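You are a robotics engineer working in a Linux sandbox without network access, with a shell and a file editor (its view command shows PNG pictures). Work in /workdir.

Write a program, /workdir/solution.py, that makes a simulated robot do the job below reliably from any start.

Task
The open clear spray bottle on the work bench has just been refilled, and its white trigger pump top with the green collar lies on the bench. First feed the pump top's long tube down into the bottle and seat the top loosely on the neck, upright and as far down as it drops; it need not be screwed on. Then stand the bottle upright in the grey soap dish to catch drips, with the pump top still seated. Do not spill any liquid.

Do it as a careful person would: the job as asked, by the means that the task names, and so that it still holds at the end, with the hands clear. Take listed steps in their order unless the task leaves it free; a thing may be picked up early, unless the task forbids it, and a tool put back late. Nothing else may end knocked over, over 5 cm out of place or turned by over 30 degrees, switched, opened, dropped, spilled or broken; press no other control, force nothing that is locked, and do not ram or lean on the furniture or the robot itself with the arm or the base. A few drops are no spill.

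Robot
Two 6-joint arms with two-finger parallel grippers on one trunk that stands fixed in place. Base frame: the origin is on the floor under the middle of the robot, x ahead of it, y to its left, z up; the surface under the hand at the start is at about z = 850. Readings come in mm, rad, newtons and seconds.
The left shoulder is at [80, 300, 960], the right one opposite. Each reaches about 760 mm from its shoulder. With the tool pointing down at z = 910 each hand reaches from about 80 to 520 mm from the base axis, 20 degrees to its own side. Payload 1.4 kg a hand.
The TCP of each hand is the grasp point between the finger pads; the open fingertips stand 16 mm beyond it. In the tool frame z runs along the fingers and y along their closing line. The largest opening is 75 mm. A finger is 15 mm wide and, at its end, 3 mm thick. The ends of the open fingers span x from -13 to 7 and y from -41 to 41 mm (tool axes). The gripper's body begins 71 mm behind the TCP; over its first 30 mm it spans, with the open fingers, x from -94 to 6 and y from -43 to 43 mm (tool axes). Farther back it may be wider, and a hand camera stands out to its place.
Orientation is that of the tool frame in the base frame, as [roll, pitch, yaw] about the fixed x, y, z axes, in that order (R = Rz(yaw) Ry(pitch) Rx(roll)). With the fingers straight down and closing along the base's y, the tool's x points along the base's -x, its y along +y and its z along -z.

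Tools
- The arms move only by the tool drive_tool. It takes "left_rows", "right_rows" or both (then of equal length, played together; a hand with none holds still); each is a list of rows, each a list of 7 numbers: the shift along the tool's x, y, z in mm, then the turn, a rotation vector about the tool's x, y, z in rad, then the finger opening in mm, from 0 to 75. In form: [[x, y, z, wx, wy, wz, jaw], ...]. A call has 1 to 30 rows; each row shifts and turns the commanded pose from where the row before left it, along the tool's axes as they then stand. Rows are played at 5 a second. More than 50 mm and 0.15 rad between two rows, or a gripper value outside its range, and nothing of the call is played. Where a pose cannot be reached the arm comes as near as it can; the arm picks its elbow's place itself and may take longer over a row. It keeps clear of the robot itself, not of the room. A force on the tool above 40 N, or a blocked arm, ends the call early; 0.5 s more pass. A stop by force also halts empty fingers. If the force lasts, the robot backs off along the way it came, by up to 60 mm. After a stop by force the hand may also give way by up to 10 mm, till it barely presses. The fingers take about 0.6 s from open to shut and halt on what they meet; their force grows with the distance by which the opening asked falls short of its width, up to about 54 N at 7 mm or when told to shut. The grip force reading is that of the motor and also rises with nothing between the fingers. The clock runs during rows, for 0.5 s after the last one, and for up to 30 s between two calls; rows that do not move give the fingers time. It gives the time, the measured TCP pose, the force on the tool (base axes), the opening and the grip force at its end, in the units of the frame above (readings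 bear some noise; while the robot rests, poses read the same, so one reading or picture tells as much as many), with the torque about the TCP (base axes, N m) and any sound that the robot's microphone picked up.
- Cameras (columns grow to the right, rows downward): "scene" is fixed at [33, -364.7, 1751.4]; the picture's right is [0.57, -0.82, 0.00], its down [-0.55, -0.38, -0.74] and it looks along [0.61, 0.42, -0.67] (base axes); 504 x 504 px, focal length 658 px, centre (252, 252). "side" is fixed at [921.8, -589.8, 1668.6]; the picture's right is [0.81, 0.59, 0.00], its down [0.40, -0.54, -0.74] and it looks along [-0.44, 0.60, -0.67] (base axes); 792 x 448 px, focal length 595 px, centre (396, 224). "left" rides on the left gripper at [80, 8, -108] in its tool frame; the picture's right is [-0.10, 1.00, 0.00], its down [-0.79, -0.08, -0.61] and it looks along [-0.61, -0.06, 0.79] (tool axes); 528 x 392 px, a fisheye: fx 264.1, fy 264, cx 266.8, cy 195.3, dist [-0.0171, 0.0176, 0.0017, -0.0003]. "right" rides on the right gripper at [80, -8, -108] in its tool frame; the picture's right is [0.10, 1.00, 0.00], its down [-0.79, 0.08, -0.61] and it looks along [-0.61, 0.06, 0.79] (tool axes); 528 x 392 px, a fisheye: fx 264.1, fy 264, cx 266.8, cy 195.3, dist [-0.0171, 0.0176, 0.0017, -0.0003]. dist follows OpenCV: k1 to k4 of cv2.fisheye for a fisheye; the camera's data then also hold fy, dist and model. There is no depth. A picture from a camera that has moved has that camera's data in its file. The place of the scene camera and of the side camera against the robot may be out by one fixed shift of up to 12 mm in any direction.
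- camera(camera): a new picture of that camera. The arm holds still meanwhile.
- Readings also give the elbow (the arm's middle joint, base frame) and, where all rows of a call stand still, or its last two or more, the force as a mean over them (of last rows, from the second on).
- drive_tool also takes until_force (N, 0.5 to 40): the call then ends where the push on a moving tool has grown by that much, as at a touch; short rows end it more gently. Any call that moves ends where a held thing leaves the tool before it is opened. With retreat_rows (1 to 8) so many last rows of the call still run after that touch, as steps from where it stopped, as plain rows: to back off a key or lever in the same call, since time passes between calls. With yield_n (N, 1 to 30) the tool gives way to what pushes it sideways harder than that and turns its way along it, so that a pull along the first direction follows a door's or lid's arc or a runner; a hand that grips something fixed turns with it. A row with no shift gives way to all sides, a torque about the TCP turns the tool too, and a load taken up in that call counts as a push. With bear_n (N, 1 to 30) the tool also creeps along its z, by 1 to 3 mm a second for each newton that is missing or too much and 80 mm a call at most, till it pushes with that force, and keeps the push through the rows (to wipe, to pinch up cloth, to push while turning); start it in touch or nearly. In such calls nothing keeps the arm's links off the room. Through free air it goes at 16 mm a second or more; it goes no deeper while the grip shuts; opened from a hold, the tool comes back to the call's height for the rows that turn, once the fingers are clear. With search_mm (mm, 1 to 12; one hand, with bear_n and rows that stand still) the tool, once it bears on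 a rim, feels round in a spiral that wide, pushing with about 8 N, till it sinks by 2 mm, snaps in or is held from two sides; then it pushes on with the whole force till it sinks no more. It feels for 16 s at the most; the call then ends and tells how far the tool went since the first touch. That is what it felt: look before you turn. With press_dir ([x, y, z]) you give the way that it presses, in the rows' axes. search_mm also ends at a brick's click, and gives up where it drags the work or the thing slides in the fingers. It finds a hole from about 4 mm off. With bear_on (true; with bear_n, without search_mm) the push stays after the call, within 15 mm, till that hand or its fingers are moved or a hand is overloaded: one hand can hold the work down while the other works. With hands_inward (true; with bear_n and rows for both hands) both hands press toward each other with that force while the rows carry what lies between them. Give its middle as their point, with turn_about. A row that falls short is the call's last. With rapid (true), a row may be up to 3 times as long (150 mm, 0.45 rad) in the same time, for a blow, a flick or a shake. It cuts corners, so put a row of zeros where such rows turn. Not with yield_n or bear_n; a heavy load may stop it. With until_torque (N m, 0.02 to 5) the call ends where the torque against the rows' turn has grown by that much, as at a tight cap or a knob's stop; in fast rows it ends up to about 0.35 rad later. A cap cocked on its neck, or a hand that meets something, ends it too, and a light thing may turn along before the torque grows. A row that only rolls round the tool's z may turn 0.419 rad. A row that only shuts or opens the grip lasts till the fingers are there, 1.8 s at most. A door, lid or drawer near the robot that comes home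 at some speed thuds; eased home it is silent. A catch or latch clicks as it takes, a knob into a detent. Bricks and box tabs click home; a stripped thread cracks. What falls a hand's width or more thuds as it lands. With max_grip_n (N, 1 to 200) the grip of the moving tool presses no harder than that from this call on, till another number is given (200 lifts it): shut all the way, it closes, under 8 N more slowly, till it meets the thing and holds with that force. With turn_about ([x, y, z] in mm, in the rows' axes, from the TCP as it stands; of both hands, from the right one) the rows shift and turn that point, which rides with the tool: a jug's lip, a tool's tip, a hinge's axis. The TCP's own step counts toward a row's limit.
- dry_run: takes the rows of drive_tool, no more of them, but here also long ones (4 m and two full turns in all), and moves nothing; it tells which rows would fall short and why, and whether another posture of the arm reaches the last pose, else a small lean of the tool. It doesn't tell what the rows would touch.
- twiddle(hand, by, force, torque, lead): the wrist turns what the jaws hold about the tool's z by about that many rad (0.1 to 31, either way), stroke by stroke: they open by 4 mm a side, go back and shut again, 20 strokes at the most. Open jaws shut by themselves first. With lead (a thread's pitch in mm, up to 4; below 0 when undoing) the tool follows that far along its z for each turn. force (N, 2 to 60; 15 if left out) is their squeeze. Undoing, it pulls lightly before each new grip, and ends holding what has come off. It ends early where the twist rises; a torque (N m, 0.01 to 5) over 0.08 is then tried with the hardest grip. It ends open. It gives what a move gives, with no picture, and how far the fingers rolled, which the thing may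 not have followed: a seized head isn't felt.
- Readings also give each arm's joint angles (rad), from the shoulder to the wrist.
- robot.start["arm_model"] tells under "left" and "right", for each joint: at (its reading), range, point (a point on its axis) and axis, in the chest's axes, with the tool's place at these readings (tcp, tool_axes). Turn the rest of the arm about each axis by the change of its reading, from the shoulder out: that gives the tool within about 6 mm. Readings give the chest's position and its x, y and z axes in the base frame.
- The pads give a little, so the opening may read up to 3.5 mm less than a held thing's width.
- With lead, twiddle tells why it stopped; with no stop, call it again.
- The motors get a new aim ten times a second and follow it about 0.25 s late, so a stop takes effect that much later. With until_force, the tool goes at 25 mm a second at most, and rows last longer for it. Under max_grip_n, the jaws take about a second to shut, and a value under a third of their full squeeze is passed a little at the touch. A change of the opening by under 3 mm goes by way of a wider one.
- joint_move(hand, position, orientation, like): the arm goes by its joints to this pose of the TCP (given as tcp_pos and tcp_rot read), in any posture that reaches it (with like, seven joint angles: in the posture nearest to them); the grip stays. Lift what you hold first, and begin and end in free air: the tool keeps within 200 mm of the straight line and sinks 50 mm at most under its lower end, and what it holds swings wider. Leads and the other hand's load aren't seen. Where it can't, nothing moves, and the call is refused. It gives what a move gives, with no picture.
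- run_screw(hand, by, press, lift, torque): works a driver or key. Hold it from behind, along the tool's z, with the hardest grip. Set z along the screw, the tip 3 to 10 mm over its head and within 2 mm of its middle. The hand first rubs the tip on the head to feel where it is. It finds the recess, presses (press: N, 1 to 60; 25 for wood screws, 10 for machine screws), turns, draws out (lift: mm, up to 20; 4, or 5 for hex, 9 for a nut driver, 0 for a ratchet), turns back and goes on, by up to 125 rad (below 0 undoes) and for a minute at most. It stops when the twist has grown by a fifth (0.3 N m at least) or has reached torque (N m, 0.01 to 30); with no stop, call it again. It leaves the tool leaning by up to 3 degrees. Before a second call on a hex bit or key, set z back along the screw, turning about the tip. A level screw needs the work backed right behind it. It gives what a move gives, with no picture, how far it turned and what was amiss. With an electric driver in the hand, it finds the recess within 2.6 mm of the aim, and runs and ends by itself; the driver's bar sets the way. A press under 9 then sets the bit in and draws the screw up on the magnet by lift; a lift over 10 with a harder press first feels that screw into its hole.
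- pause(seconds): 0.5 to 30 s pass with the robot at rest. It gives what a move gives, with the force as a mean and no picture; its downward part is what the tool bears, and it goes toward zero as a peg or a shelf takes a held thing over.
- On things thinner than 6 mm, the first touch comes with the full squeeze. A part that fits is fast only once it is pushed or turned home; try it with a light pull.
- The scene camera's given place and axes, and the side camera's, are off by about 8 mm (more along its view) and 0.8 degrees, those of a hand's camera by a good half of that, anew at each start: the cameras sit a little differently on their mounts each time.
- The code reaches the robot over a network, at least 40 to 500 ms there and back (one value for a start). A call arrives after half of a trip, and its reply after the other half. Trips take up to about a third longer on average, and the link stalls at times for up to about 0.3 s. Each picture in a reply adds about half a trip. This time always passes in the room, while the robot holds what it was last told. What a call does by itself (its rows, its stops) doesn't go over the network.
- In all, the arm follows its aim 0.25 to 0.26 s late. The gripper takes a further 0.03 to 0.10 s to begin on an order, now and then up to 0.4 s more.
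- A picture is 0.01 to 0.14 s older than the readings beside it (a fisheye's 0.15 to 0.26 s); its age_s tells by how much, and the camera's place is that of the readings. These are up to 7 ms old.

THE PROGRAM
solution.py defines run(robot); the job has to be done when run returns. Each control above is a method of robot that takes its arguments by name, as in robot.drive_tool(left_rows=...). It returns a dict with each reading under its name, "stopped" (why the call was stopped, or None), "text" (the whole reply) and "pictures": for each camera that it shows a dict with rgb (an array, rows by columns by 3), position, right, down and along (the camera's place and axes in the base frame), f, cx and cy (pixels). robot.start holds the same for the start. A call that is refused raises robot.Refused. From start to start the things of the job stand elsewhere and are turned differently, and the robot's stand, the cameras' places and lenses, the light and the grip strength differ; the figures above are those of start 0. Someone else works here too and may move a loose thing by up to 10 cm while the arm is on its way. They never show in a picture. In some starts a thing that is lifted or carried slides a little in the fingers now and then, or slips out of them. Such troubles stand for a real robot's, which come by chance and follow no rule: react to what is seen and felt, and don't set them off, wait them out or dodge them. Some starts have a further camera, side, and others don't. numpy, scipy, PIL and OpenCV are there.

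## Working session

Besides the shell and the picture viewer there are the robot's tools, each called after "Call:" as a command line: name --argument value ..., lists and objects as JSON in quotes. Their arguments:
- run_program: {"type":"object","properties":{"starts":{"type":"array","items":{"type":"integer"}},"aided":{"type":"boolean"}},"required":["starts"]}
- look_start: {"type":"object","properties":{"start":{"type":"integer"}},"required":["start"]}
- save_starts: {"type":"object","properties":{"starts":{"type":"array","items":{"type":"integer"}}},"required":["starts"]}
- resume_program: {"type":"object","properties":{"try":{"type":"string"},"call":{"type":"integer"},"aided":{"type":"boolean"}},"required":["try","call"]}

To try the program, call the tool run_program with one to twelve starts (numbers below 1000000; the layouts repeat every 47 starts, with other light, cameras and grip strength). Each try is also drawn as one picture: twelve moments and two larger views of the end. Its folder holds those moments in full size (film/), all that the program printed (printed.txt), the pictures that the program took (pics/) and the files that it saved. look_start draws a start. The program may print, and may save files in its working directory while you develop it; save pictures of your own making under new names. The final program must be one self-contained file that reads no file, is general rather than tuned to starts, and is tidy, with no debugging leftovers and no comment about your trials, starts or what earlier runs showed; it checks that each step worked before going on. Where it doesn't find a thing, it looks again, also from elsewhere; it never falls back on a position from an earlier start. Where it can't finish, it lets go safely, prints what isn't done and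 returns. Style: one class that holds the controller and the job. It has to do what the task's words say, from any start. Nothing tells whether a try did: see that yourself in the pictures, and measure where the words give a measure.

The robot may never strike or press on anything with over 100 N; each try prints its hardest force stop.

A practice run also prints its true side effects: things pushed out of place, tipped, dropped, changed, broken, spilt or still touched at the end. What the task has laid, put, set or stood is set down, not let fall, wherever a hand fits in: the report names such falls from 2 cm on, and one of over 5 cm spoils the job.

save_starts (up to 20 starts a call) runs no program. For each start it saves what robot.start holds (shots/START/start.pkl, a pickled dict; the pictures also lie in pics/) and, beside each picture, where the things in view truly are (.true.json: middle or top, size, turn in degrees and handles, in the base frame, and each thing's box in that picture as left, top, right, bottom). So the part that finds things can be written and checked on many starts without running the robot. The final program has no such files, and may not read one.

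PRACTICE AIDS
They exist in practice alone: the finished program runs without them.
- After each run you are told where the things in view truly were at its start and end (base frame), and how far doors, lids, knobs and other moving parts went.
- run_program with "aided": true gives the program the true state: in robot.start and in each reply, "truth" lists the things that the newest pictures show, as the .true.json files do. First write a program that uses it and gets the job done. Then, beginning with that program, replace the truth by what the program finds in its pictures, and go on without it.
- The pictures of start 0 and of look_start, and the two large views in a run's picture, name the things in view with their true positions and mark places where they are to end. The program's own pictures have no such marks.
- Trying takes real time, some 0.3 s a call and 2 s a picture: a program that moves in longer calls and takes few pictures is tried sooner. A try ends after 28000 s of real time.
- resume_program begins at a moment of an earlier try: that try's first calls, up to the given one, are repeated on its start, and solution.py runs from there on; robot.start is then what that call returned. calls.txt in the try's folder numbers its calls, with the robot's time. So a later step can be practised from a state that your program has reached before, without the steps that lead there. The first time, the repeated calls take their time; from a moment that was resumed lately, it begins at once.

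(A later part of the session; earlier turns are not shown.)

```bash
cd /workdir/dev; cat parts/24_move.py parts/28_cal.py
```

```text
    # ------------------------------------------------------------------ motion

    @staticmethod
    def eased(steps):
        """Shares of a way that begin and end gently, none longer than one of so many steps."""
        even = np.linspace(0, 1, int(1.4 * steps) + 2)[1:]
        return 0.2 * even + 0.8 * even**2 * (3 - 2 * even)

    def line(self, start, end, step, turn):
        """Poses along a straight line, at most so many mm and rad apart."""
        steps = max(np.divide(self.apart(start, end), (step, turn)))
        whole_turn, whole_shift = self.turn_of(inv(start) @ end), (end - start)[:3, 3]
        return [self.shifted(start @ self.frame(turn=whole_turn * share), whole_shift * share)
                for share in (self.eased(steps) if steps > 1 else [1])]

    def arc(self, hand, start, end, step):
        """Joint angles along a straight line between two postures, about so many mm apart."""
        poses = self.forward(hand, np.linspace(start, end, 5))
        distance, angle = np.sum([self.apart(a, b) for a, b in zip(poses, poses[1:])], axis=0)
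        return start + np.outer(self.eased(max(distance, 330 * angle) / step), end - start)

    def sag(self, hand, joints):
        """How far the soft joints give under the hand's load."""
        heights = self.forward(hand, joints + np.eye(7, 6) / 1000)[:, 2, 3]
        return (heights[:6] - heights[6]) * self.load[hand] / STIFFNESS

    def aim_for(self, hand, joints):
        return self.forward(hand, np.clip(joints + self.sag(hand, joints), JOINT_LOW, JOINT_HIGH))

    def commands(self, hand, postures, lag=0.0):
        """Read poses that lead the arm through postures, ahead by its friction and its sag.

        A long lead is taken back at the end, since an arm that rests far from its command
        counts as blocked.
        """
        path, before = [self.command[hand]], self.read_joints(hand)
        for joints in postures:
            way = np.clip((joints - before) / 0.015, -1, 1)
            lag, before = lag + np.maximum(FRICTION - lag * np.sign(way), 0) * way, joints
            path += self.line(path[-1], self.aim_for(hand, joints + lag), 49, 0.148)
        if self.apart(path[-1], self.forward(hand, before))[0] > LONG_LEAD:
            path += [path[-1]] + self.line(path[-1], self.aim_for(hand, before), 49, 0.148)
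        return path[1:]

    def renew_command(self, hand):
        """After a move that was cut short the command is unknown: give one that holds the arm."""
        self.command[hand] = goal = self.aim_for(hand, self.read_joints(hand))
        self.reading = self.robot.joint_move(
            hand=hand, position=goal[:3, 3].tolist(), like=list(self.reading[hand + "_joint angles"]),
            orientation=Rotation.from_matrix(goal[:3, :3]).as_euler("xyz").tolist())

    def drive(self, paths, rest=1):
        """Play read poses for one or both hands."""
        count = max(len(path) for path in paths.values()) + rest
        for first in range(0, count, 30):
            rows, command = {hand + "_rows": [] for hand in paths}, dict(self.command)
            for hand, path in paths.items():
                for index in range(first, min(first + 30, count)):
                    pose = path[index] if index < len(path) else command[hand]
                    step, command[hand] = inv(command[hand]) @ pose, pose
                    row = np.r_[step[:3, 3], self.turn_of(step), self.jaw[hand]]
                    rows[hand + "_rows"].append(row.tolist())
            self.reading = self.robot.drive_tool(**rows, max_grip_n=GRIP_FORCE)
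            self.command, stopped = command, self.reading["stopped"]
            cut_short = stopped or "out of reach" in self.reading["text"]
            for hand in paths if cut_short else ():
                self.attempt(self.renew_command, hand)
            self.follow_hand()
            if stopped:
                raise RuntimeError(f"a move was stopped: {stopped}")
            if cut_short:
                return

    def follow_hand(self):
        for thing, hold in self.holds.items():
            self.where[thing] = self.pose(self.holder) @ hold

    def slide(self, hand, *goals, step=18.0):
        """Go straight through poses, allowing for how far the joints now trail their command."""
        now, poses = self.read_joints(hand), [self.pose(hand)]
        for goal in goals:
            poses += self.line(poses[-1], goal, step, step / 250)
        lag = self.joints(hand, self.command[hand]) - now - self.sag(hand, now)
        self.drive({hand: self.commands(hand, self.joints_for(hand, np.array(poses[1:])), lag)})

    def settle(self, hand, goal, within=2.0, step=18.0, tries=4):
        """Go straight to a pose and correct until the tool is there."""
        for _ in range(tries):
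            distance, angle = self.apart(self.pose(hand), goal)
            if distance < within and angle < 0.008 + 0.004 * within:
                return
            self.slide(hand, goal, step=step)

    def bear(self, hand, load):
        """Aim at where the hand now is, so that it bears this load (N) and presses on nothing."""
        self.load[hand] = load
        goal = self.commands(hand, [self.read_joints(hand)])[-1]
        self.drive({hand: self.line(self.command[hand], goal, 10, 0.04)})

    def set_jaw(self, hand, opening):
        self.jaw[hand] = opening
        self.drive({hand: []}, rest=2)

    # ----------------------------------------------------------- keeping clear

    @staticmethod
    def balls(name, poses):
        balls = np.array(BALLS[name], float)
        moved = np.column_stack([balls[:, :3], np.ones(len(balls))]) @ np.swapaxes(poses, -1, -2)
        moved[..., 3] = balls[:, 3]
        return moved

    def arm_balls(self, hand, poses, opening=None):
        """Balls that cover the forearm and the hand; with no opening given, also what it holds."""
        forearm = FOREARM @ self.arm_points(hand, self.joints_for(hand, poses))
        balls = [np.insert(forearm, 3, FOREARM_RADII, axis=-1), self.balls("hand", poses)]
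        if opening is None and hand == self.holder:
            balls += [self.balls(thing, poses @ hold) for thing, hold in self.holds.items()]
        for side in (1, -1):
            shift = side * (opening or self.gap(hand)) / 2
            finger = self.shifted(np.diag([1, side, 1, 1]), (0, shift, 0))
            balls.append(self.balls("finger", poses @ finger))
        return np.concatenate(balls, -2)

    def obstacles(self, without=()):
        """Balls for the clutter and for the loose things that are not held."""
        return np.vstack([self.clutter] + [self.balls(thing, pose) for thing, pose in self.where.items()
                                           if thing not in without and thing not in self.holds])

    def all_obstacles(self, hand):
        """The obstacles together with the other arm."""
        return np.vstack([self.obstacles(), self.arm_balls(OTHER[hand], self.pose(OTHER[hand]))])

    @staticmethod
    def gaps(balls, others):
        """For each ball, the space between it and the nearest of the others."""
        distances, nearest = KDTree(others[:, :3]).query(balls[..., :3], k=4)
        return (distances - others[nearest, 3]).min(-1) - balls[..., 3]

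    def clearance(self, hand, poses, obstacles, opening=None):
        """The arm's distance from the obstacles, and its height over the bench."""
        balls = self.arm_balls(hand, poses, opening)
        return self.gaps(balls, obstacles).min(-1), (balls[..., 2] - balls[..., 3]).min(-1) - BENCH

    def travel(self, hand, goal):
        """Go to a pose by the shortest way that keeps clear, over at most two stopovers."""
        start, obstacles = self.pose(hand), self.all_obstacles(hand)
        stops = [self.mirrored_look(hand, look) for look in SURVEY_LOOKS + CALIBRATION_LOOKS[:4]]
        for pose in (start, goal):
            inward = -self.turned("z", self.bearing(hand, pose))[:3, 0]
            stops += [self.backed(pose, 60)] + [
                self.shifted(pose, back * inward + rise * UP) for back, rise
                in ((0, 80), (0, 170), (40, 280), (70, 0), (70, 110), (150, 40), (150, 200))]
        joints = self.joints_for(hand, np.array([start, goal] + stops)).clip(JOINT_LOW, JOINT_HIGH)
        poses = self.pose_at(hand, joints)
        costs = cdist(joints, joints) * 100 + cdist(poses[:, :3, 3], poses[:, :3, 3]) + 30
        if hand == self.holder:
            costs += 3 * np.maximum(self.bench_edge + 90 - poses[:, 0, 3], 0)
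        between = range(2, len(joints))
        routes = sorted([(0, 1)] + [(0, a, 1) for a in between]
                        + [(0, a, b, 1) for a in between for b in between if a != b],
                        key=lambda route: costs[route[:-1], route[1:]].sum())
        room_at_ends = np.minimum(*self.clearance(hand, poses[:2], obstacles))

        @cache
        def leeway(a, b):
            postures = np.linspace(joints[a], joints[b], int(costs[a, b] / 20) + 3)
            room = np.minimum(*self.clearance(hand, self.pose_at(hand, postures), obstacles))
            wanted = (room_at_ends + 120 * cdist(postures, joints[:2]) - 5).min(1, initial=30)
            return (room - wanted).min()

        for shortfall in (0, 15):
            for route in routes:
                legs = list(zip(route, route[1:]))
                if all(leeway(a, b) > -shortfall for a, b in legs):
                    step = 36 if hand == self.holder else 47
                    postures = [self.arc(hand, joints[a], joints[b], step) for a, b in legs]
                    return self.drive({hand: self.commands(hand, np.vstack(postures))})
        raise RuntimeError(f"the {hand} arm has no clear way")

    # ----------------------------------------------------------------- cameras

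    def look(self, hand):
        """A new picture of a hand's camera, with the camera's true pose."""
        view = dict(self.robot.camera(camera=hand)["pictures"][hand])
        axes = Rotation.from_matrix(np.column_stack([view["right"], view["down"], view["along"]]))
        read = self.read_pose(hand)
        view.update(hand=hand, joints=self.joints(hand, read),
                    mount=inv(read) @ self.frame(view["position"], axes.as_rotvec()))
        view["pose"] = self.camera_pose(view)
        return view

    def camera_pose(self, view, play=0.0):
        hand = view["hand"]
        return self.pose_at(hand, view["joints"] + play) @ view["mount"] @ self.mount_error[hand]

    @staticmethod
    def stretch(view, angle):
        return 1 + sum(k * angle ** (2 * i + 2) for i, k in enumerate(view["dist"]))

    def project(self, view, points):
        """Pixels of points in a fisheye picture."""
        local = (np.asarray(points, float) - view["pose"][:3, 3]) @ view["pose"][:3, :3]
        radius = np.hypot(local[..., 0], local[..., 1]) + 1e-9
        angle = np.arctan2(radius, local[..., 2])
        scale = (angle * self.stretch(view, np.minimum(angle, 1.5)) / radius)[..., None]
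        return local[..., :2] * scale * [view["f"], view["fy"]] + [view["cx"], view["cy"]]

    # ------------------------------------------------------------- calibration

    def find_gripper(self, views):
        """Mask the gripper, which is dark in all of a hand's pictures, and return its tips."""
        stack = np.array([cv2.GaussianBlur(view["rgb"].max(2).astype(np.float32), (0, 0), 0.6)
                          for view in views])
        steady = np.median(stack / np.percentile(stack, 70, axis=(1, 2), keepdims=True), axis=0)
        view = views[0]
        dark = cv2.morphologyEx(np.uint8(steady < 0.6), cv2.MORPH_CLOSE, np.ones((15, 15)))
        self.unblocked[view["hand"]] = 1 - cv2.dilate(dark, np.ones((7, 7)))
        tips = []
        for guess in self.project({**view, "pose": view["mount"]}, FINGERTIPS):
            left, top = guess.astype(int) - 25
            patch = cv2.resize(steady[top:top + 60, left:left + 50], None, fx=4, fy=4,
                               interpolation=cv2.INTER_CUBIC)
            labels, _ = ndimage.label(patch < np.percentile(patch, [3, 70]).mean())
            rows, columns = np.nonzero(labels == 1 + np.bincount(labels.ravel())[1:].argmax())
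            apex = columns[rows <= rows.min() + 5].mean()
            tips.append([left + (apex + 0.5) / 4 - 0.5, top + rows.min() / 4 - 0.5])
        return np.array(tips)

    def features(self, view):
        """Rays (camera axes) and descriptors of keypoints, found in an upright panorama."""
        def direction(column, row):
            around, up = column / 330 - 1.5, row / 330 - 1.3
            return np.stack([np.cos(up) * np.cos(around), np.cos(up) * np.sin(around),
                             np.sin(up)], axis=-1)

        rays = direction(*np.meshgrid(np.arange(990), np.arange(660)))
        pixels = self.project(view, view["pose"][:3, 3] + rays).astype(np.float32)
        grey = cv2.GaussianBlur(view["rgb"].mean(2), (0, 0), 0.7)
        grey = np.uint8(np.clip(grey * 140 / np.percentile(grey, 70), 0, 255))
        panorama = cv2.remap(grey, pixels, None, cv2.INTER_CUBIC, borderMode=cv2.BORDER_REPLICATE)
        mask = cv2.remap(self.unblocked[view["hand"]], pixels, None, cv2.INTER_NEAREST)
        sift = cv2.SIFT_create(nfeatures=900, contrastThreshold=0.015, enable_precise_upscale=True)
        found = sift.detect(panorama, cv2.erode(mask, np.ones((13, 13))))
        upright = {key.pt: cv2.KeyPoint(*key.pt, key.size, 0, key.response, key.octave)
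                   for key in found if key.size < 14}
        keys, descriptors = sift.compute(panorama, list(upright.values()))
        if len(keys) < 2:
            return np.zeros((2, 3)), np.zeros((2, 128))
        rays = direction(*np.array([key.pt for key in keys]).T) @ view["pose"][:3, :3]
        return rays, np.sqrt(descriptors / descriptors.sum(1, keepdims=True))

    def match_features(self, views):
        """For each match between two pictures: their two indices and the two rays."""
        features = [self.features(view) for view in views]
        pairs, rays = [], []
        for i, (rays_i, descriptors_i) in enumerate(features):
            for j, (rays_j, descriptors_j) in enumerate(features[:i]):
                distance = np.sqrt(np.maximum(2 - 2 * descriptors_i @ descriptors_j.T, 0))
                partner, ranked = distance.argmin(1), np.sort(distance, axis=1)
                good = ((distance.argmin(0)[partner] == np.arange(len(partner)))
                        & (ranked[:, 0] < np.minimum(0.75 * ranked[:, 1], 0.35)))
                pairs += [(i, j)] * good.sum()
                rays += zip(rays_i[good], rays_j[partner[good]])
        return np.array(pairs), np.array(rays)

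    def set_errors(self, errors):
        """Adopt joint offsets and camera mount errors. The TCP reads true at the start pose."""
        for hand, values in zip(SIDE, errors.reshape(2, 12)):
            start = self.start_joints[hand]
            self.joint_error[hand] = values[:6]
            self.mount_error[hand] = self.frame(values[6:9], values[9:])
            self.base_error[hand] = (self.forward(hand, start)
                                     - self.forward(hand, start + values[:6]))[:3, 3]

    def calibrate(self, views):
        """Find the errors with which rays to the same features meet and the fingertips fit."""
        own = {hand: [view for view in views if view["hand"] == hand] for hand in SIDE}
        tips = {hand: self.find_gripper(own[hand]) for hand in SIDE}
        pairs, rays = self.match_features(views)
        count = len(pairs)
        arm = np.r_[np.radians([0.2, 0.2, 0.2, 3, 3, 3]), 3, 3, 6, np.radians([0.4, 0.4, 0.4])]
        play = np.radians([0.12, 0.06, 0.06, 0.06, 0.06, 0.06])
        spread = np.r_[arm, arm, np.tile(play, len(views))]

        def misfit(scaled):
            errors = scaled * spread
            self.set_errors(errors[:24])
            poses = np.array([self.camera_pose(view, wobble) for view, wobble
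                              in zip(views, errors[24:].reshape(-1, 6))])[pairs]
            world = np.einsum("nkij,nkj->nki", poses[..., :3, :3], rays)
            normals = np.cross((poses[:, 1, :3, 3] - poses[:, 0, :3, 3])[:, None], world)
            skew = (normals[:, 0] * world[:, 1]).sum(1) / norm(normals, axis=(1, 2))
            parts = [skew * views[0]["f"]]
            for hand, (view, *_) in own.items():
                mounted = {**view, "pose": view["mount"] @ self.mount_error[hand]}
                parts.append((self.project(mounted, FINGERTIPS) - tips[hand]).ravel())
            return np.concatenate(parts)

        scaled, unit = np.zeros(len(spread)), np.eye(len(spread))
        for tolerance in (15, 6, 3, 1.5, 0.8, 0.5, 0.5):
            residual = misfit(scaled)
            slope = np.column_stack([misfit(scaled + 0.01 * axis) - residual for axis in unit]) * 100
            step = np.zeros(len(spread))
            for _ in range(5):
                trust = 1 / (1 + ((residual + slope @ step)[:count] / tolerance) ** 2)
                weighted = slope.T * np.r_[trust / max(tolerance, 0.7) ** 2, np.full(8, 11.0)]
                step = -np.linalg.solve(weighted @ slope + unit, weighted @ residual + scaled)
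            scaled += step
        agreeing = (np.abs(misfit(scaled)[:count]) < 1).sum()
        for view, wobble in zip(views, (scaled * spread)[24:].reshape(-1, 6)):
            view["pose"] = self.camera_pose(view, wobble)
        return agreeing
```

```bash
cd /workdir/dev; cat parts/30_see.py
```

```text
    # -------------------------------------------------------------- perception

    @staticmethod
    def surface(part):
        """A grid of points and normals on a part."""
        rings = np.array(RINGS[part], float)
        lids, (first, last) = rings[[0, -1]] * [1, 0.7, 0.7, 1, 1], CLOSED_ENDS.get(part, (1, 1))
        rings = np.vstack([lids[:first], rings, lids[1:1 + last]])
        run = np.r_[0, np.cumsum(np.ceil(np.hypot(*np.diff(rings[:, :2], axis=0).T) / 1.5))]
        height, length, width, square, shift = (
            np.interp(np.arange(run[-1] + 1), run, values)[:, None] for values in rings.T)
        angle = np.linspace(0, 2 * np.pi, 17 if part == "tube" else 81)
        radius = (abs(np.cos(angle)) ** square + abs(np.sin(angle)) ** square) ** (-1 / square)
        points = np.stack([shift + length * radius * np.cos(angle),
                           width * radius * np.sin(angle), height + 0 * angle], axis=-1)
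        normals = np.cross(np.gradient(points, axis=1), np.gradient(points, axis=0))
        grid = np.stack([points, normals / norm(normals, axis=-1, keepdims=True)], 2)
        return grid[..., ::-1] if part in ("head", "nozzle") else grid

    def maps(self, view):
        """Colour evidence. Bottle, tube and dish are all a little bluer than bench and walls."""
        if "maps" not in view:
            unblocked = self.unblocked[view["hand"]] > 0
            colour = cv2.GaussianBlur(np.float32(view["rgb"]), (0, 0), 0.8)
            colour /= np.median(colour[unblocked], axis=0)
            red, green, blue = np.log(colour + 0.2).transpose(2, 0, 1)
            tint = blue - (red + green) / 2
            greenness = np.minimum(green - red, 2.5 * (green - blue))
            greenish = np.clip((greenness - 0.1) / 0.15, 0, 1) * (tint > -0.05)
            spot = cv2.dilate(greenish, np.ones((7, 7)))
            ridge = cv2.morphologyEx(tint, cv2.MORPH_TOPHAT, np.ones((13, 13))) * (1 - spot)
            dark = np.uint8((colour.max(2) < 0.35) & (greenness < 0.1) & (tint < 0.06))
            view["maps"] = {
                "tint": tint, "green": greenness / 5, "greenish": greenish, "spot": spot,
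                "free": np.float32(unblocked & (cv2.dilate(dark, np.ones((3, 3))) == 0)),
                "pale": np.clip(tint / 0.03, 0, 1),
                "bluish": np.clip((tint - 0.02) / 0.03, 0, 1) * (tint < 0.45),
                "blue": np.clip((tint - 0.13) / 0.05, 0, 1) * (tint < 0.45),
                "thin": cv2.dilate(np.clip((ridge - 0.02) / 0.02, 0, 1), np.ones((5, 5)))}
        return view["maps"]

    def sample(self, view, name, pixels):
        """A map's values at pixels; zero outside the picture."""
        return ndimage.map_coordinates(self.maps(view)[name], [pixels[..., 1], pixels[..., 0]],
                                       order=1)

    def rate(self, probes, views, places, turns):
        """How well the colours at a thing's probes fit, for many places or many turns."""
        rating = 0
        for points, name, weight in PROBES[probes]:
            points = np.asarray(points, float) @ np.swapaxes(turns, -1, -2) + places[..., None, :]
            hits, seen = 0, 0
            for view in views:
                pixels = self.project(view, points)
                free = self.sample(view, "free", pixels)
                hits, seen = hits + free * self.sample(view, name, pixels), seen + free
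            rating += weight * hits.mean(-1) / np.maximum(seen.mean(-1), 2)
        return rating

    def behind_bottle(self, view, points):
        eye, balls = view["pose"][:3, 3], self.balls("bottle", self.where["bottle"])
        rays, centres = points[:, None] - eye, balls[:, :3] - eye
        share = (rays * centres).sum(2, keepdims=True) / (rays * rays).sum(2, keepdims=True)
        return (norm(rays * share.clip(0, 1) - centres, axis=2) < balls[:, 3] + 9).any(1)

    def shows_dish(self, view):
        points = self.placed(self.where["dish"], CIRCLE * 40 + 20 * UP)
        free = self.sample(view, "free", self.project(view, points))
        return (free * ~self.behind_bottle(view, points)).mean() > 0.8

    def outline(self, part, view, pose):
        """Points on a part's silhouette in a picture: in its own axes, as pixels, and inward."""
        grid = self.surfaces[part]
        eye = self.placed(inv(pose), view["pose"][:3, 3])
        facing = ((eye - grid[:, :, 0]) * grid[:, :, 1]).sum(-1)
        found = []
        for cells, values in ((grid, facing), (grid.swapaxes(0, 1), facing.T)):
            flips = values[:-1] * values[1:] < 0
            before, after = values[:-1][flips, None, None], values[1:][flips, None, None]
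            found.append((cells[:-1][flips] * after - cells[1:][flips] * before) / (after - before))
        found, nearest = np.concatenate(found), 80 if part == "tube" else 0
        points, normals = found[norm(found[:, 0] - eye, axis=1) > nearest].swapaxes(0, 1)
        pixels = self.project(view, self.placed(pose, points))
        inward = self.project(view, self.placed(pose, points - 0.1 * normals)) - pixels
        inward /= norm(inward, axis=1, keepdims=True)
        _, keep = np.unique((pixels - 2 * inward) // 3 @ [1, 4096], return_index=True)
        return points[keep], pixels[keep], inward[keep]

    def edge_profiles(self, part, view, pixels, inward, offsets):
        """How clearly a part's colour begins at each offset from its outline, and could at best."""
        where = pixels[:, None] + inward[:, None] * offsets[:, None]
        colour = self.sample(view, "green" if part in GREEN_PARTS else "tint", where)
        free = self.sample(view, "free", where)

        def farther_in(values, distance):
            return ndimage.shift(values, (0, -2 * distance), order=0, mode="nearest")

        outside = farther_in(ndimage.uniform_filter1d(colour, 5), -3)
        contrast = farther_in(colour, 1 if part == "tube" else 2) - outside
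        rise = np.gradient(colour, offsets, axis=1)
        strength = np.maximum(rise, 0) / np.hypot(ndimage.maximum_filter1d(rise, 9), 0.005)
        strength *= np.clip((contrast - 0.008) / 0.017, 0, 1)
        if part in GREEN_PARTS:
            free, plain = farther_in(free, 3), 1
        else:
            plain = np.clip((0.08 - abs(outside)) / 0.04, 0, 1) * (contrast > -0.02)
        return strength * free * (0.15 + 0.85 * plain), free * (0.35 + 0.65 * plain)

    def sway(self, view, place):
        """Three shifts by which a place may seem off in a picture: across, up and along the sight."""
        sight = place - view["pose"][:3, 3]
        distance = norm(sight)
        axes = self.aimed(place, self.heading_of(sight), -np.degrees(np.arcsin(sight[2] / distance)))
        return (axes[:3, :3] * (np.array([1.5, 1, 0]) + distance * np.array([3, 3, 30]) / 1000)).T

    def fit(self, shape, views, start, spread):
        """The pose near start at which an outline best follows the edges, and its match (0 to 1)."""
        doubts = np.array([np.diag(spread[:3]), np.diag(np.radians(spread[3:]))]
                          + [self.sway(view, start[:3, 3]) for view in views])
        guess, pose = np.zeros((len(doubts), 3)), start
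        for reach in (45, 15, 6):
            offsets = np.arange(-reach - 3, reach + 3.1, 0.5)
            profiles, slopes, owners = [], [], []
            for index, view in enumerate(views, 2):
                seen = self.shifted(pose, guess[index] @ doubts[index])
                for part in SHAPES[shape]:
                    points, pixels, inward = self.outline(part, view, seen)
                    nudged = self.project(view, self.placed(seen, points) + np.eye(3)[:, None] / 10)
                    slope = np.zeros((len(points),) + guess.shape)
                    slope[:, 0] = slope[:, index] = 10 * ((nudged - pixels) * inward).sum(2).T
                    slope[:, 1] = np.cross(points, slope[:, 0] @ seen[:3, :3])
                    slopes.append(np.einsum("kij,nkj->nki", doubts, slope).reshape(-1, guess.size))
                    strength, free = self.edge_profiles(part, view, pixels, inward, offsets)
                    if part == "dish":
                        hidden = self.behind_bottle(view, self.placed(seen, points))
                        strength[hidden], free[hidden] = 0, free[hidden] / 4
                    profiles.append((strength, free))
                    owners += [part] * len(points)
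            (strength, free), slope = np.concatenate(profiles, axis=1), np.concatenate(slopes)
            step = self.best_step(strength, offsets, slope, guess.ravel(), reach / 45)
            guess += step.reshape(-1, 3)
            pose = self.shifted(pose @ self.frame(turn=step[3:6] @ doubts[1]), step[:3] @ doubts[0])
        near = np.abs(offsets - (slope @ step)[:, None]) < 0.8
        strength, free, owners = (strength * near).max(1), (free * near).max(1), np.array(owners)
        member = np.array([owners == part for part in SHAPES[shape]])
        weights = (np.minimum(member @ free, 40) + 5) * list(SHAPES[shape].values())
        return pose, np.average(member @ strength / (member @ free + 3), weights=weights)

    def best_step(self, strength, offsets, slope, guess, doubt):
        """The step that lays most outline points on edges: a narrowing search, then a polish."""
        useful = strength.max(1) > 0.1
        strength, slope, step = strength[useful] ** 2, slope[useful], np.zeros(len(guess))
        if len(slope) < 5:
            return step
        doubt = np.eye(len(step)) * doubt**2
        for _ in range(10):
            steps = self.random.multivariate_normal(step, doubt, 300, method="cholesky")
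            shifts = steps @ slope.T
            width = max(np.median(shifts.std(0)) / 2, 0.5)
            table = ndimage.gaussian_filter1d(strength, 2 * width) * np.hypot(1, width)
            table[:, [0, -1]] = 0
            cells = np.clip(2 * (shifts - offsets[0]) + 0.5, 0, len(offsets) - 1).astype(int)
            merit = table[np.arange(len(table)), cells].sum(1) - ((guess + steps) ** 2).sum(1)
            best = steps[np.argsort(merit)[-40:]]
            doubt = 0.8 * (best - step).T @ (best - step) / 40 + 0.1 * doubt
            step = best.mean(0)
        for width in (2.5, 2, 1.5, 1.5, 1.2, 1.2):
            pull = strength ** 2 * np.exp(-0.5 * ((offsets - (slope @ step)[:, None]) / width) ** 2)
            mass = pull.sum(1) + 1e-9
            weighted = slope.T * mass / (mass + 1)
            step = np.linalg.solve(weighted @ slope + 2 * np.eye(len(step)),
                                   weighted @ (pull @ offsets / mass) - 2 * guess)
        return step

    def first_guesses(self, thing, views, place):
        """Poses from which to fit a thing that seems to be at a place."""
        if thing != "top":
            return self.shifted(self.turned("z", np.arange(0, 180, 45)), place)
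        nearby = place + np.mgrid[-8:9:2, -8:9:2, -8:9:2].reshape(3, -1).T
        place = nearby[self.rate("top", views, nearby, np.eye(3)).argsort()[-40:]].mean(0)
        turns = Rotation.random(16000, self.random).as_matrix()
        turns = turns[place[2] + TUBE_TIP * turns[:, 2, 2] > BENCH - 12]
        rating, guesses = self.rate("tube", views, place, turns), []
        for _ in range(2):
            turn = turns[rating.argmax()]
            rating[turns[:, :, 2] @ turn[:, 2] > 0.98] = 0
            rolled = turn @ self.turned("z", np.arange(0, 360, 10))[:, :3, :3]
            fitness = ndimage.uniform_filter1d(self.rate("head", views, place, rolled), 3, mode="wrap")
            guesses.append(self.frame(place, self.turn_of(rolled[fitness.argmax()])))
        return guesses

    def search(self, thing, views, low, high):
        """Poses and matches for the likeliest places of a thing between two corners."""
        places = np.mgrid[tuple(slice(a, b + 1, 9.0) for a, b in zip(low, high))].reshape(3, -1).T
        if thing == "top":
            green = sum(self.sample(view, "spot", self.project(view, places)) for view in views)
            places = places[green.argsort()[-8000:]]
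        rating, found = self.rate(thing, views, places, np.eye(3)), []
        for _ in range(4):
            if rating.max() < 0.3 or any(match > CLEAR_MATCH for _, match in found):
                break
            place = places[rating.argmax()]
            rating[norm(places - place, axis=1) < 45] = 0
            found += [self.fit(thing, views, guess, SPREAD[thing])
                      for guess in self.first_guesses(thing, views, place)]
        return found

    def note(self, thing, found):
        """Adopt the best of some poses and matches, if it is good enough."""
        pose, match = max(found, key=lambda entry: entry[1], default=(None, 0))
        if match > FAIR_MATCH:
            self.where[thing] = pose
            if thing == self.held:
                change = inv(self.pose(self.holder)) @ pose @ inv(self.holds[thing])
                self.holds = {part: change @ hold for part, hold in self.holds.items()}
                self.follow_hand()
        return match > FAIR_MATCH

    def locate(self, thing, views, low=(230, -650, BENCH), high=(900, 550, BENCH)):
        """Find a loose thing where it was last seen, or else between two corners."""
        found = []
        if thing in self.where:
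            found.append(self.fit(thing, views, self.where[thing], SPREAD[thing]))
        if not found or found[0][1] < CLEAR_MATCH:
            found += self.search(thing, views, low, high)
        return self.note(thing, found)

    def shape_of(self, thing):
        return "cap" if thing == "top" and self.tube_depth() > 120 else thing

    def confirm(self, thing, views, refine=True):
        """Check that a loose thing is still where it was, and refine its pose."""
        shape, before = self.shape_of(thing), self.where[thing]
        pose, match = self.fit(shape, views, before, SPREAD[thing])
        distance, angle = self.apart(pose, before)
        if match < FAIR_MATCH or distance > STRAY[thing] or angle > 0.35:
            raise RuntimeError(f"the {thing} is not seen where it was")
        if refine:
            self.where[thing] = self.fit(shape, views, before, FINE_SPREAD[thing])[0]

    def grip_has_changed(self):
        return abs(self.gap(self.holder) - WIDTH[self.held]) > 4.5

    def pivot_of(self, hold):
        """How far the tube of a held top is turned toward the camera, in degrees."""
        return self.heading_of((-hold[0, 2], hold[2, 2]))

    def has_pivoted(self):
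        return (self.held == "top"
                and abs(self.pivot_of(self.holds["top"]) - self.pivot_of(inv(self.grip))) > 12)

    def bottle_has_sunk(self):
        """Whether a held bottle has slid so far that it stands on the bench or in the dish."""
        if self.held != "bottle" or self.where["bottle"][2, 3] > BENCH + 16:
            return False
        distance, angle = self.apart(inv(self.holds["bottle"]), self.grip)
        return distance > 16 or angle > 0.35 or self.grip_has_changed()

    def check_hold(self, views):
        """Measure how the held thing now sits between the fingers, where it may slide or pivot."""
        thing, tool, found = self.held, self.pose(self.holder), []
        shape, may_have_slid = self.shape_of(thing), thing == "bottle" or self.grip_has_changed()
        if self.gap(self.holder) < 15:
            raise RuntimeError(f"the {thing} has slipped from the fingers")
        for pivot, slide in self.combinations(PIVOTS if shape == "top" else [0],
                                              SLIDES if may_have_slid else [0]).T:
            start = tool @ self.turned("y", pivot) @ self.holds[thing] @ self.frame(-slide * UP)
            pose, match = self.fit(shape, views, start, SLIDE_SPREAD if slide else HOLD_SPREAD[shape])
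            found.append((pose, match - abs(pivot) / 1200 - 0.03 * (slide > 0)))
            if match > CLEAR_MATCH:
                break
        if not self.note(thing, found):
            raise RuntimeError(f"the {thing} is not seen in the fingers")
        if self.bottle_has_sunk():
            raise RuntimeError("the bottle has slid down in the fingers")

    def mirror_line(self, thing, view, side):
        """How far to the side of its expected place a round stretch's axis is seen."""
        name, values, heights, rings = ROUND[thing]
        axis = self.placed(self.where[thing], np.outer(heights, UP))
        points = axis[:, None] + np.outer(np.arange(-180, 181) / 5, side)
        colour = self.sample(view, name, self.project(view, points)).clip(*values)
        rise = ndimage.gaussian_filter(colour, (1.2, 3), order=(0, 1))
        rise /= np.hypot(rise, 0.002)
        rows, middles, leeway = np.ogrid[:len(heights), 120:241, -8:9]
        radii = np.int32(5 * np.interp(heights, *np.transpose(rings)[:2]))[rows] + leeway
        paired = np.maximum(rise[rows, middles - radii], 0) * np.maximum(-rise[rows, middles + radii], 0)
        offsets = np.arange(-60, 61) / 5
        return offsets[(paired.sum((0, 2)) / np.hypot(offsets, 9)).argmax()]

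    def sight_neck(self):
        """Correct the neck's place against the collar by what each camera sees across its sight."""
        sides, offsets = [], []
        for view in self.look_with_both():
            side = np.cross(UP, (self.where["top"] - view["pose"])[:3, 3])
            sides.append(side / norm(side))
            neck, collar = (self.mirror_line(thing, view, sides[-1]) for thing in ("bottle", "top"))
            offsets.append(neck - collar)
        correction = np.linalg.lstsq(sides, offsets, rcond=0.2)[0].clip(-6, 6)
        self.where["bottle"] = self.shifted(self.where["bottle"], correction)
        return correction

    def pooled(self, views, name, points):
        """A map's values at points, view by view, masked where a view does not show them."""
        pixels = [self.project(view, points) for view in views]
        return np.ma.array([self.sample(view, name, at) for view, at in zip(views, pixels)],
                           mask=[self.sample(view, "free", at) < 0.99
                                 for view, at in zip(views, pixels)])

    def find_bench_edge(self, views):
        """The bench begins where the green of the cabinet under it ends."""
        points = np.moveaxis(np.mgrid[200:640:5.0, -400:300:10.0, BENCH:BENCH + 1], 0, -1)[:, :, 0]
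        green = np.ma.median(self.pooled(views, "green", points), axis=(0, 2))
        self.bench_edge = points[(green[:-4] - green[4:]).argmax() + 2, 0, 0]

    def map_clutter(self, views):
        """Whatever else stands on the bench: columns that look coloured from all sides."""
        places = np.mgrid[self.bench_edge + 60:900:25, -650:551:25, BENCH + 12:BENCH + 240:25]
        balls = np.insert(np.moveaxis(places, 0, -1), 3, 18, axis=-1)
        tint = abs(self.pooled(views, "tint", balls[..., :3]))
        solid = (tint.count(0) >= 4) & (tint.min(0).filled(0) > 0.02)
        for thing, pose in self.where.items():
            solid &= self.gaps(balls, self.balls(thing, pose)) > SHADOW[thing]
        self.clutter = balls[np.logical_and.accumulate(solid, axis=2)]
```

```bash
cd /workdir/dev; cat parts/40_plan.py
```

```text
    # ---------------------------------------------------------------- planning

    def tube_depth(self):
        """How far the tube is down the bottle; negative if it is not in the neck."""
        top = inv(self.where["bottle"]) @ self.where["top"]
        depth = RIM - self.placed(top, TUBE_TIP * UP)[2]
        return depth if norm(self.placed(top, (TUBE_TIP + depth) * UP) - RIM * UP) < 20 else -1

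    def top_is_seated(self):
        return self.tube_depth() > FULL_DEPTH - 8 and self.tilt_of(self.where["top"]) < 9

    def cargo(self, thing):
        """What moves when a thing is carried."""
        return ["bottle", "top"] if thing == "bottle" and self.tube_depth() > 0 else [thing]

    def effort(self, hand, poses, obstacles, opening=None):
        """A cost for each pose that grows as reach or room runs out.

        It is infinite without either, or with one finger under the other, which could not let go.
        """
        slack, cost = self.slack(hand, poses), np.full(poses.shape[:-2], np.inf)
        reached = (slack > (0 if hand == self.holder else 0.08)) & (abs(poses[..., 2, 1]) < 0.6)
        room, height = self.clearance(hand, poses[reached], obstacles, opening)
        cost[reached] = np.where((room > 3) & (height > 0), 2 * np.maximum(25 - room, 0), np.inf)
        return cost + 100 * np.maximum(0.3 - slack, 0)

    def grips(self, hand, thing, pose):
        """The tool poses, in a thing's frame, at which a hand can take it, and their costs."""
        if thing == "top":
            spin, pitch, flip, depth = self.combinations(
                (0, 12, -12, 24, -24, 82, -82, 90, -90, 98, -98), range(-24, 25, 8), (0, 180), (10, 0, -3))
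            grips = self.backed(self.aimed(np.zeros(3), spin, pitch, flip), -depth)
            costs = np.minimum(abs(spin), 40) + abs(pitch) / 2 + flip / 10 + 2 * (10 - depth)
            costs[np.where(abs(spin) > 45, depth > 0, abs(pitch - 4) > 12)] = np.inf
        else:
            heading, pitch = self.combinations(range(0, 360, 6), (0, 10, -10, 20))
            grips, costs = self.backed(self.aimed(WAIST * UP, heading, pitch), -6), abs(pitch - 5) / 2
            if "top" in self.cargo(thing):
                head = self.balls("top", pose @ inv(self.where[thing]) @ self.where["top"])[:6]
                for opening in (WIDTH[thing], OPEN):
                    costs += self.effort(hand, pose @ grips, head, opening) / 2
        tools = pose @ grips
        tools = np.array([tools, self.raised(tools, 30), self.backed(tools, STANDOFF)])
        costs += self.effort(hand, tools, self.obstacles(self.cargo(thing)), OPENING[thing]).mean(0)
        return grips[costs < np.inf], costs[costs < np.inf]

    def ways(self, thing, courses, start=None):
        """For each course, a series of poses of a thing: the cost and the best hand and grip."""
        obstacles = self.obstacles(self.cargo(thing))
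        tables, choices = [np.full((len(courses), 1), np.inf)], [(None, None)]
        for hand in [self.holder] if self.held and start is None else SIDE:
            if self.held and start is None:
                grips, costs = inv(self.holds[thing])[None], 0
            else:
                grips, costs = self.grips(hand, thing, self.where[thing] if start is None else start)
            tools = courses[:, None] @ grips[:, None]
            tools = np.concatenate([tools, self.backed(tools[:, :, -1:], STANDOFF)], 2)
            tables.append(costs + self.effort(hand, tools, obstacles, OPENING[thing]).mean(2))
            choices += [(hand, grip) for grip in grips]
        table = np.hstack(tables)
        return table.min(1), [choices[index] for index in table.argmin(1)]

    @staticmethod
    def cheapest(thing, costs, choices, goals):
        """The plan with the least cost; None if there is no possible one."""
        if np.isfinite(costs).any():
            return Plan(thing, *choices[costs.argmin()], goals[costs.argmin()], costs.min())
        return None

    def feeding(self, heading, away, lean, depth):
        """Poses of the top with its tube so deep in the neck. At first it leans toward the arm."""
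        lean = lean * np.interp(depth, (25, 80, 140, 190), (1, 0.6, 0.3, 0))
        axes = self.turned("z", away) @ self.turned("y", -lean) @ self.turned("z", heading - away)
        below_rim = np.interp(depth, (4, 25), (0, 12))
        along = depth - below_rim + TUBE_TIP
        bend = np.interp(along, *np.transpose(RINGS["tube"])[[0, 4]])
        through = self.raised(self.shifted(axes, self.placed(self.where["bottle"], RIM * UP)), -below_rim)
        return through @ self.shifted(np.eye(4), -np.stack([bend, 0 * bend, along], -1))

    def bottle_bearings(self):
        return [self.bearing(hand, self.where["bottle"]) for hand in SIDE]

    def plan_feeding(self):
        """How to put the top on the bottle; the goal is a heading, a direction and a lean."""
        styles = self.combinations(range(0, 360, 8), self.bottle_bearings(), (0, 5, 9, 13))
        costs, choices = self.ways("top", self.feeding(*styles[..., None], [-HOVER, 80, 140, 210]))
        return self.cheapest("top", costs + styles[2] / 2, choices, styles.T)

    def unhandiness(self, thing, poses):
        """A cost for resting poses of a thing that are far from either arm or close to others."""
        balls = self.balls(thing, poses)
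        room = self.gaps(balls, self.obstacles(self.cargo(thing))).min(-1)
        reach = np.max([norm((poses[..., :3, 3] - self.arm_root(hand))[..., :2], axis=-1)
                        for hand in SIDE], axis=0)
        unsafe = (room < 15) | (balls[..., 0].min(-1) < self.bench_edge + 45)
        return np.maximum(reach - 540, 0) / 2 + np.maximum(70 - room, 0) + 1000 * unsafe

    def free_spots(self, thing):
        """Other poses in which a thing can safely rest on the bench and their costs, handiest first."""
        if thing == "bottle":
            rests = self.turned("z", np.arange(0, 360, 15))
        else:
            rests = np.concatenate([self.aimed(height * UP, np.arange(0, 360, 15), pitch, roll)
                                    for height, pitch, roll in TOP_RESTS])
        places = self.combinations(np.arange(max(self.bench_edge + 70, 470), self.bench_edge + 330, 30),
                                   range(-300, 301, 30), [BENCH]).T
        poses = self.shifted(rests, places[:, None]).reshape(-1, 4, 4)
        distances = norm((poses - self.where[thing])[:, :2, 3], axis=1)
        unmoved = norm(self.balls(thing, poses) - self.balls(thing, self.where[thing]), axis=2).max(1) < 40
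        costs = self.unhandiness(thing, poses) + distances / 10 + 1000 * unmoved
        best = costs.argsort()[:(costs < 1000).sum()]
        return poses[best], costs[best]

    def landings(self, poses):
        return self.raised(poses[:, None], [40, 0])

    def dish_goals(self):
        return self.raised(self.where["dish"], DISH_FLOOR) @ self.turned("z", [0, 180])

    def plan_into_dish(self):
        goals = self.dish_goals()
        return self.cheapest("bottle", *self.ways("bottle", self.landings(goals)), goals)

    def plan_shifting(self, thing):
        """How to put a thing on a handier spot, from which one grip takes it to its goal."""
        spots, unhandy = (values[:220 if thing == "bottle" else 650] for values in self.free_spots(thing))
        costs, choices = self.ways(thing, self.landings(spots))
        away, turn = self.combinations(self.bottle_bearings(), (0, 90, -90))
        goals = self.dish_goals() if thing == "bottle" else self.feeding(away + turn, away, 13, -HOVER)
        onward = [self.ways(thing, self.landings(spots), goal)[0] for goal in goals]
        return self.cheapest(thing, costs + unhandy + np.min(onward, 0, initial=200), choices, spots)

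    def plan_straightening(self):
        """Where to hold a pivoted top, and in that tool's frame the other hand's way with the tube."""
        hand, hold, side = self.holder, self.holds["top"], SIDE[self.holder]
        fork = self.backed(self.aimed((190, -190 * hold[1, 2], 0), 104 * side, 0, -90 * side), -10)
        pivots = np.linspace(self.pivot_of(hold), self.pivot_of(inv(self.grip)) - 3, 14)
        forks = self.frame(hold[:3, 3]) @ self.turned("y", pivots) @ fork
        *place, heading, pitch = self.combinations(
            range(330, 571, 40), range(-150, 151, 75), range(1100, 1351, 50), range(0, 61, 15), (-15, 0, 15))
        tools = self.aimed(np.transpose(place), -heading * side, pitch)
        ends = np.vstack([forks[[0, -1]], self.backed(forks[[0, -1]], STANDOFF)])
        obstacles = self.obstacles() + [0, 0, 0, 20]
        costs = self.effort(hand, tools, obstacles) + np.maximum(self.bench_edge + 90 - place[0], 0) / 5
        costs += self.effort(OTHER[hand], tools[:, None] @ ends, obstacles, OPEN).mean(1) + place[2] / 50
        return (tools[costs.argmin()], forks) if costs.min() < np.inf else None

    def plan_next(self):
        """What to pick up next. Things are shifted only where the job's next step needs it."""
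        if self.top_is_seated():
            return self.plan_into_dish() or self.plan_shifting("bottle")
        gain = (self.unhandiness("bottle", self.where["bottle"])
                - self.free_spots("bottle")[1].min(initial=1000))
        first, second = ("bottle", "top") if gain > 20 else ("top", "bottle")
        feeding = self.plan_feeding()
        if feeding and (feeding.cost < 55 or first == "top" or self.tube_depth() > 0):
            return feeding
        return self.plan_shifting(first) or feeding or self.plan_shifting(second)
```

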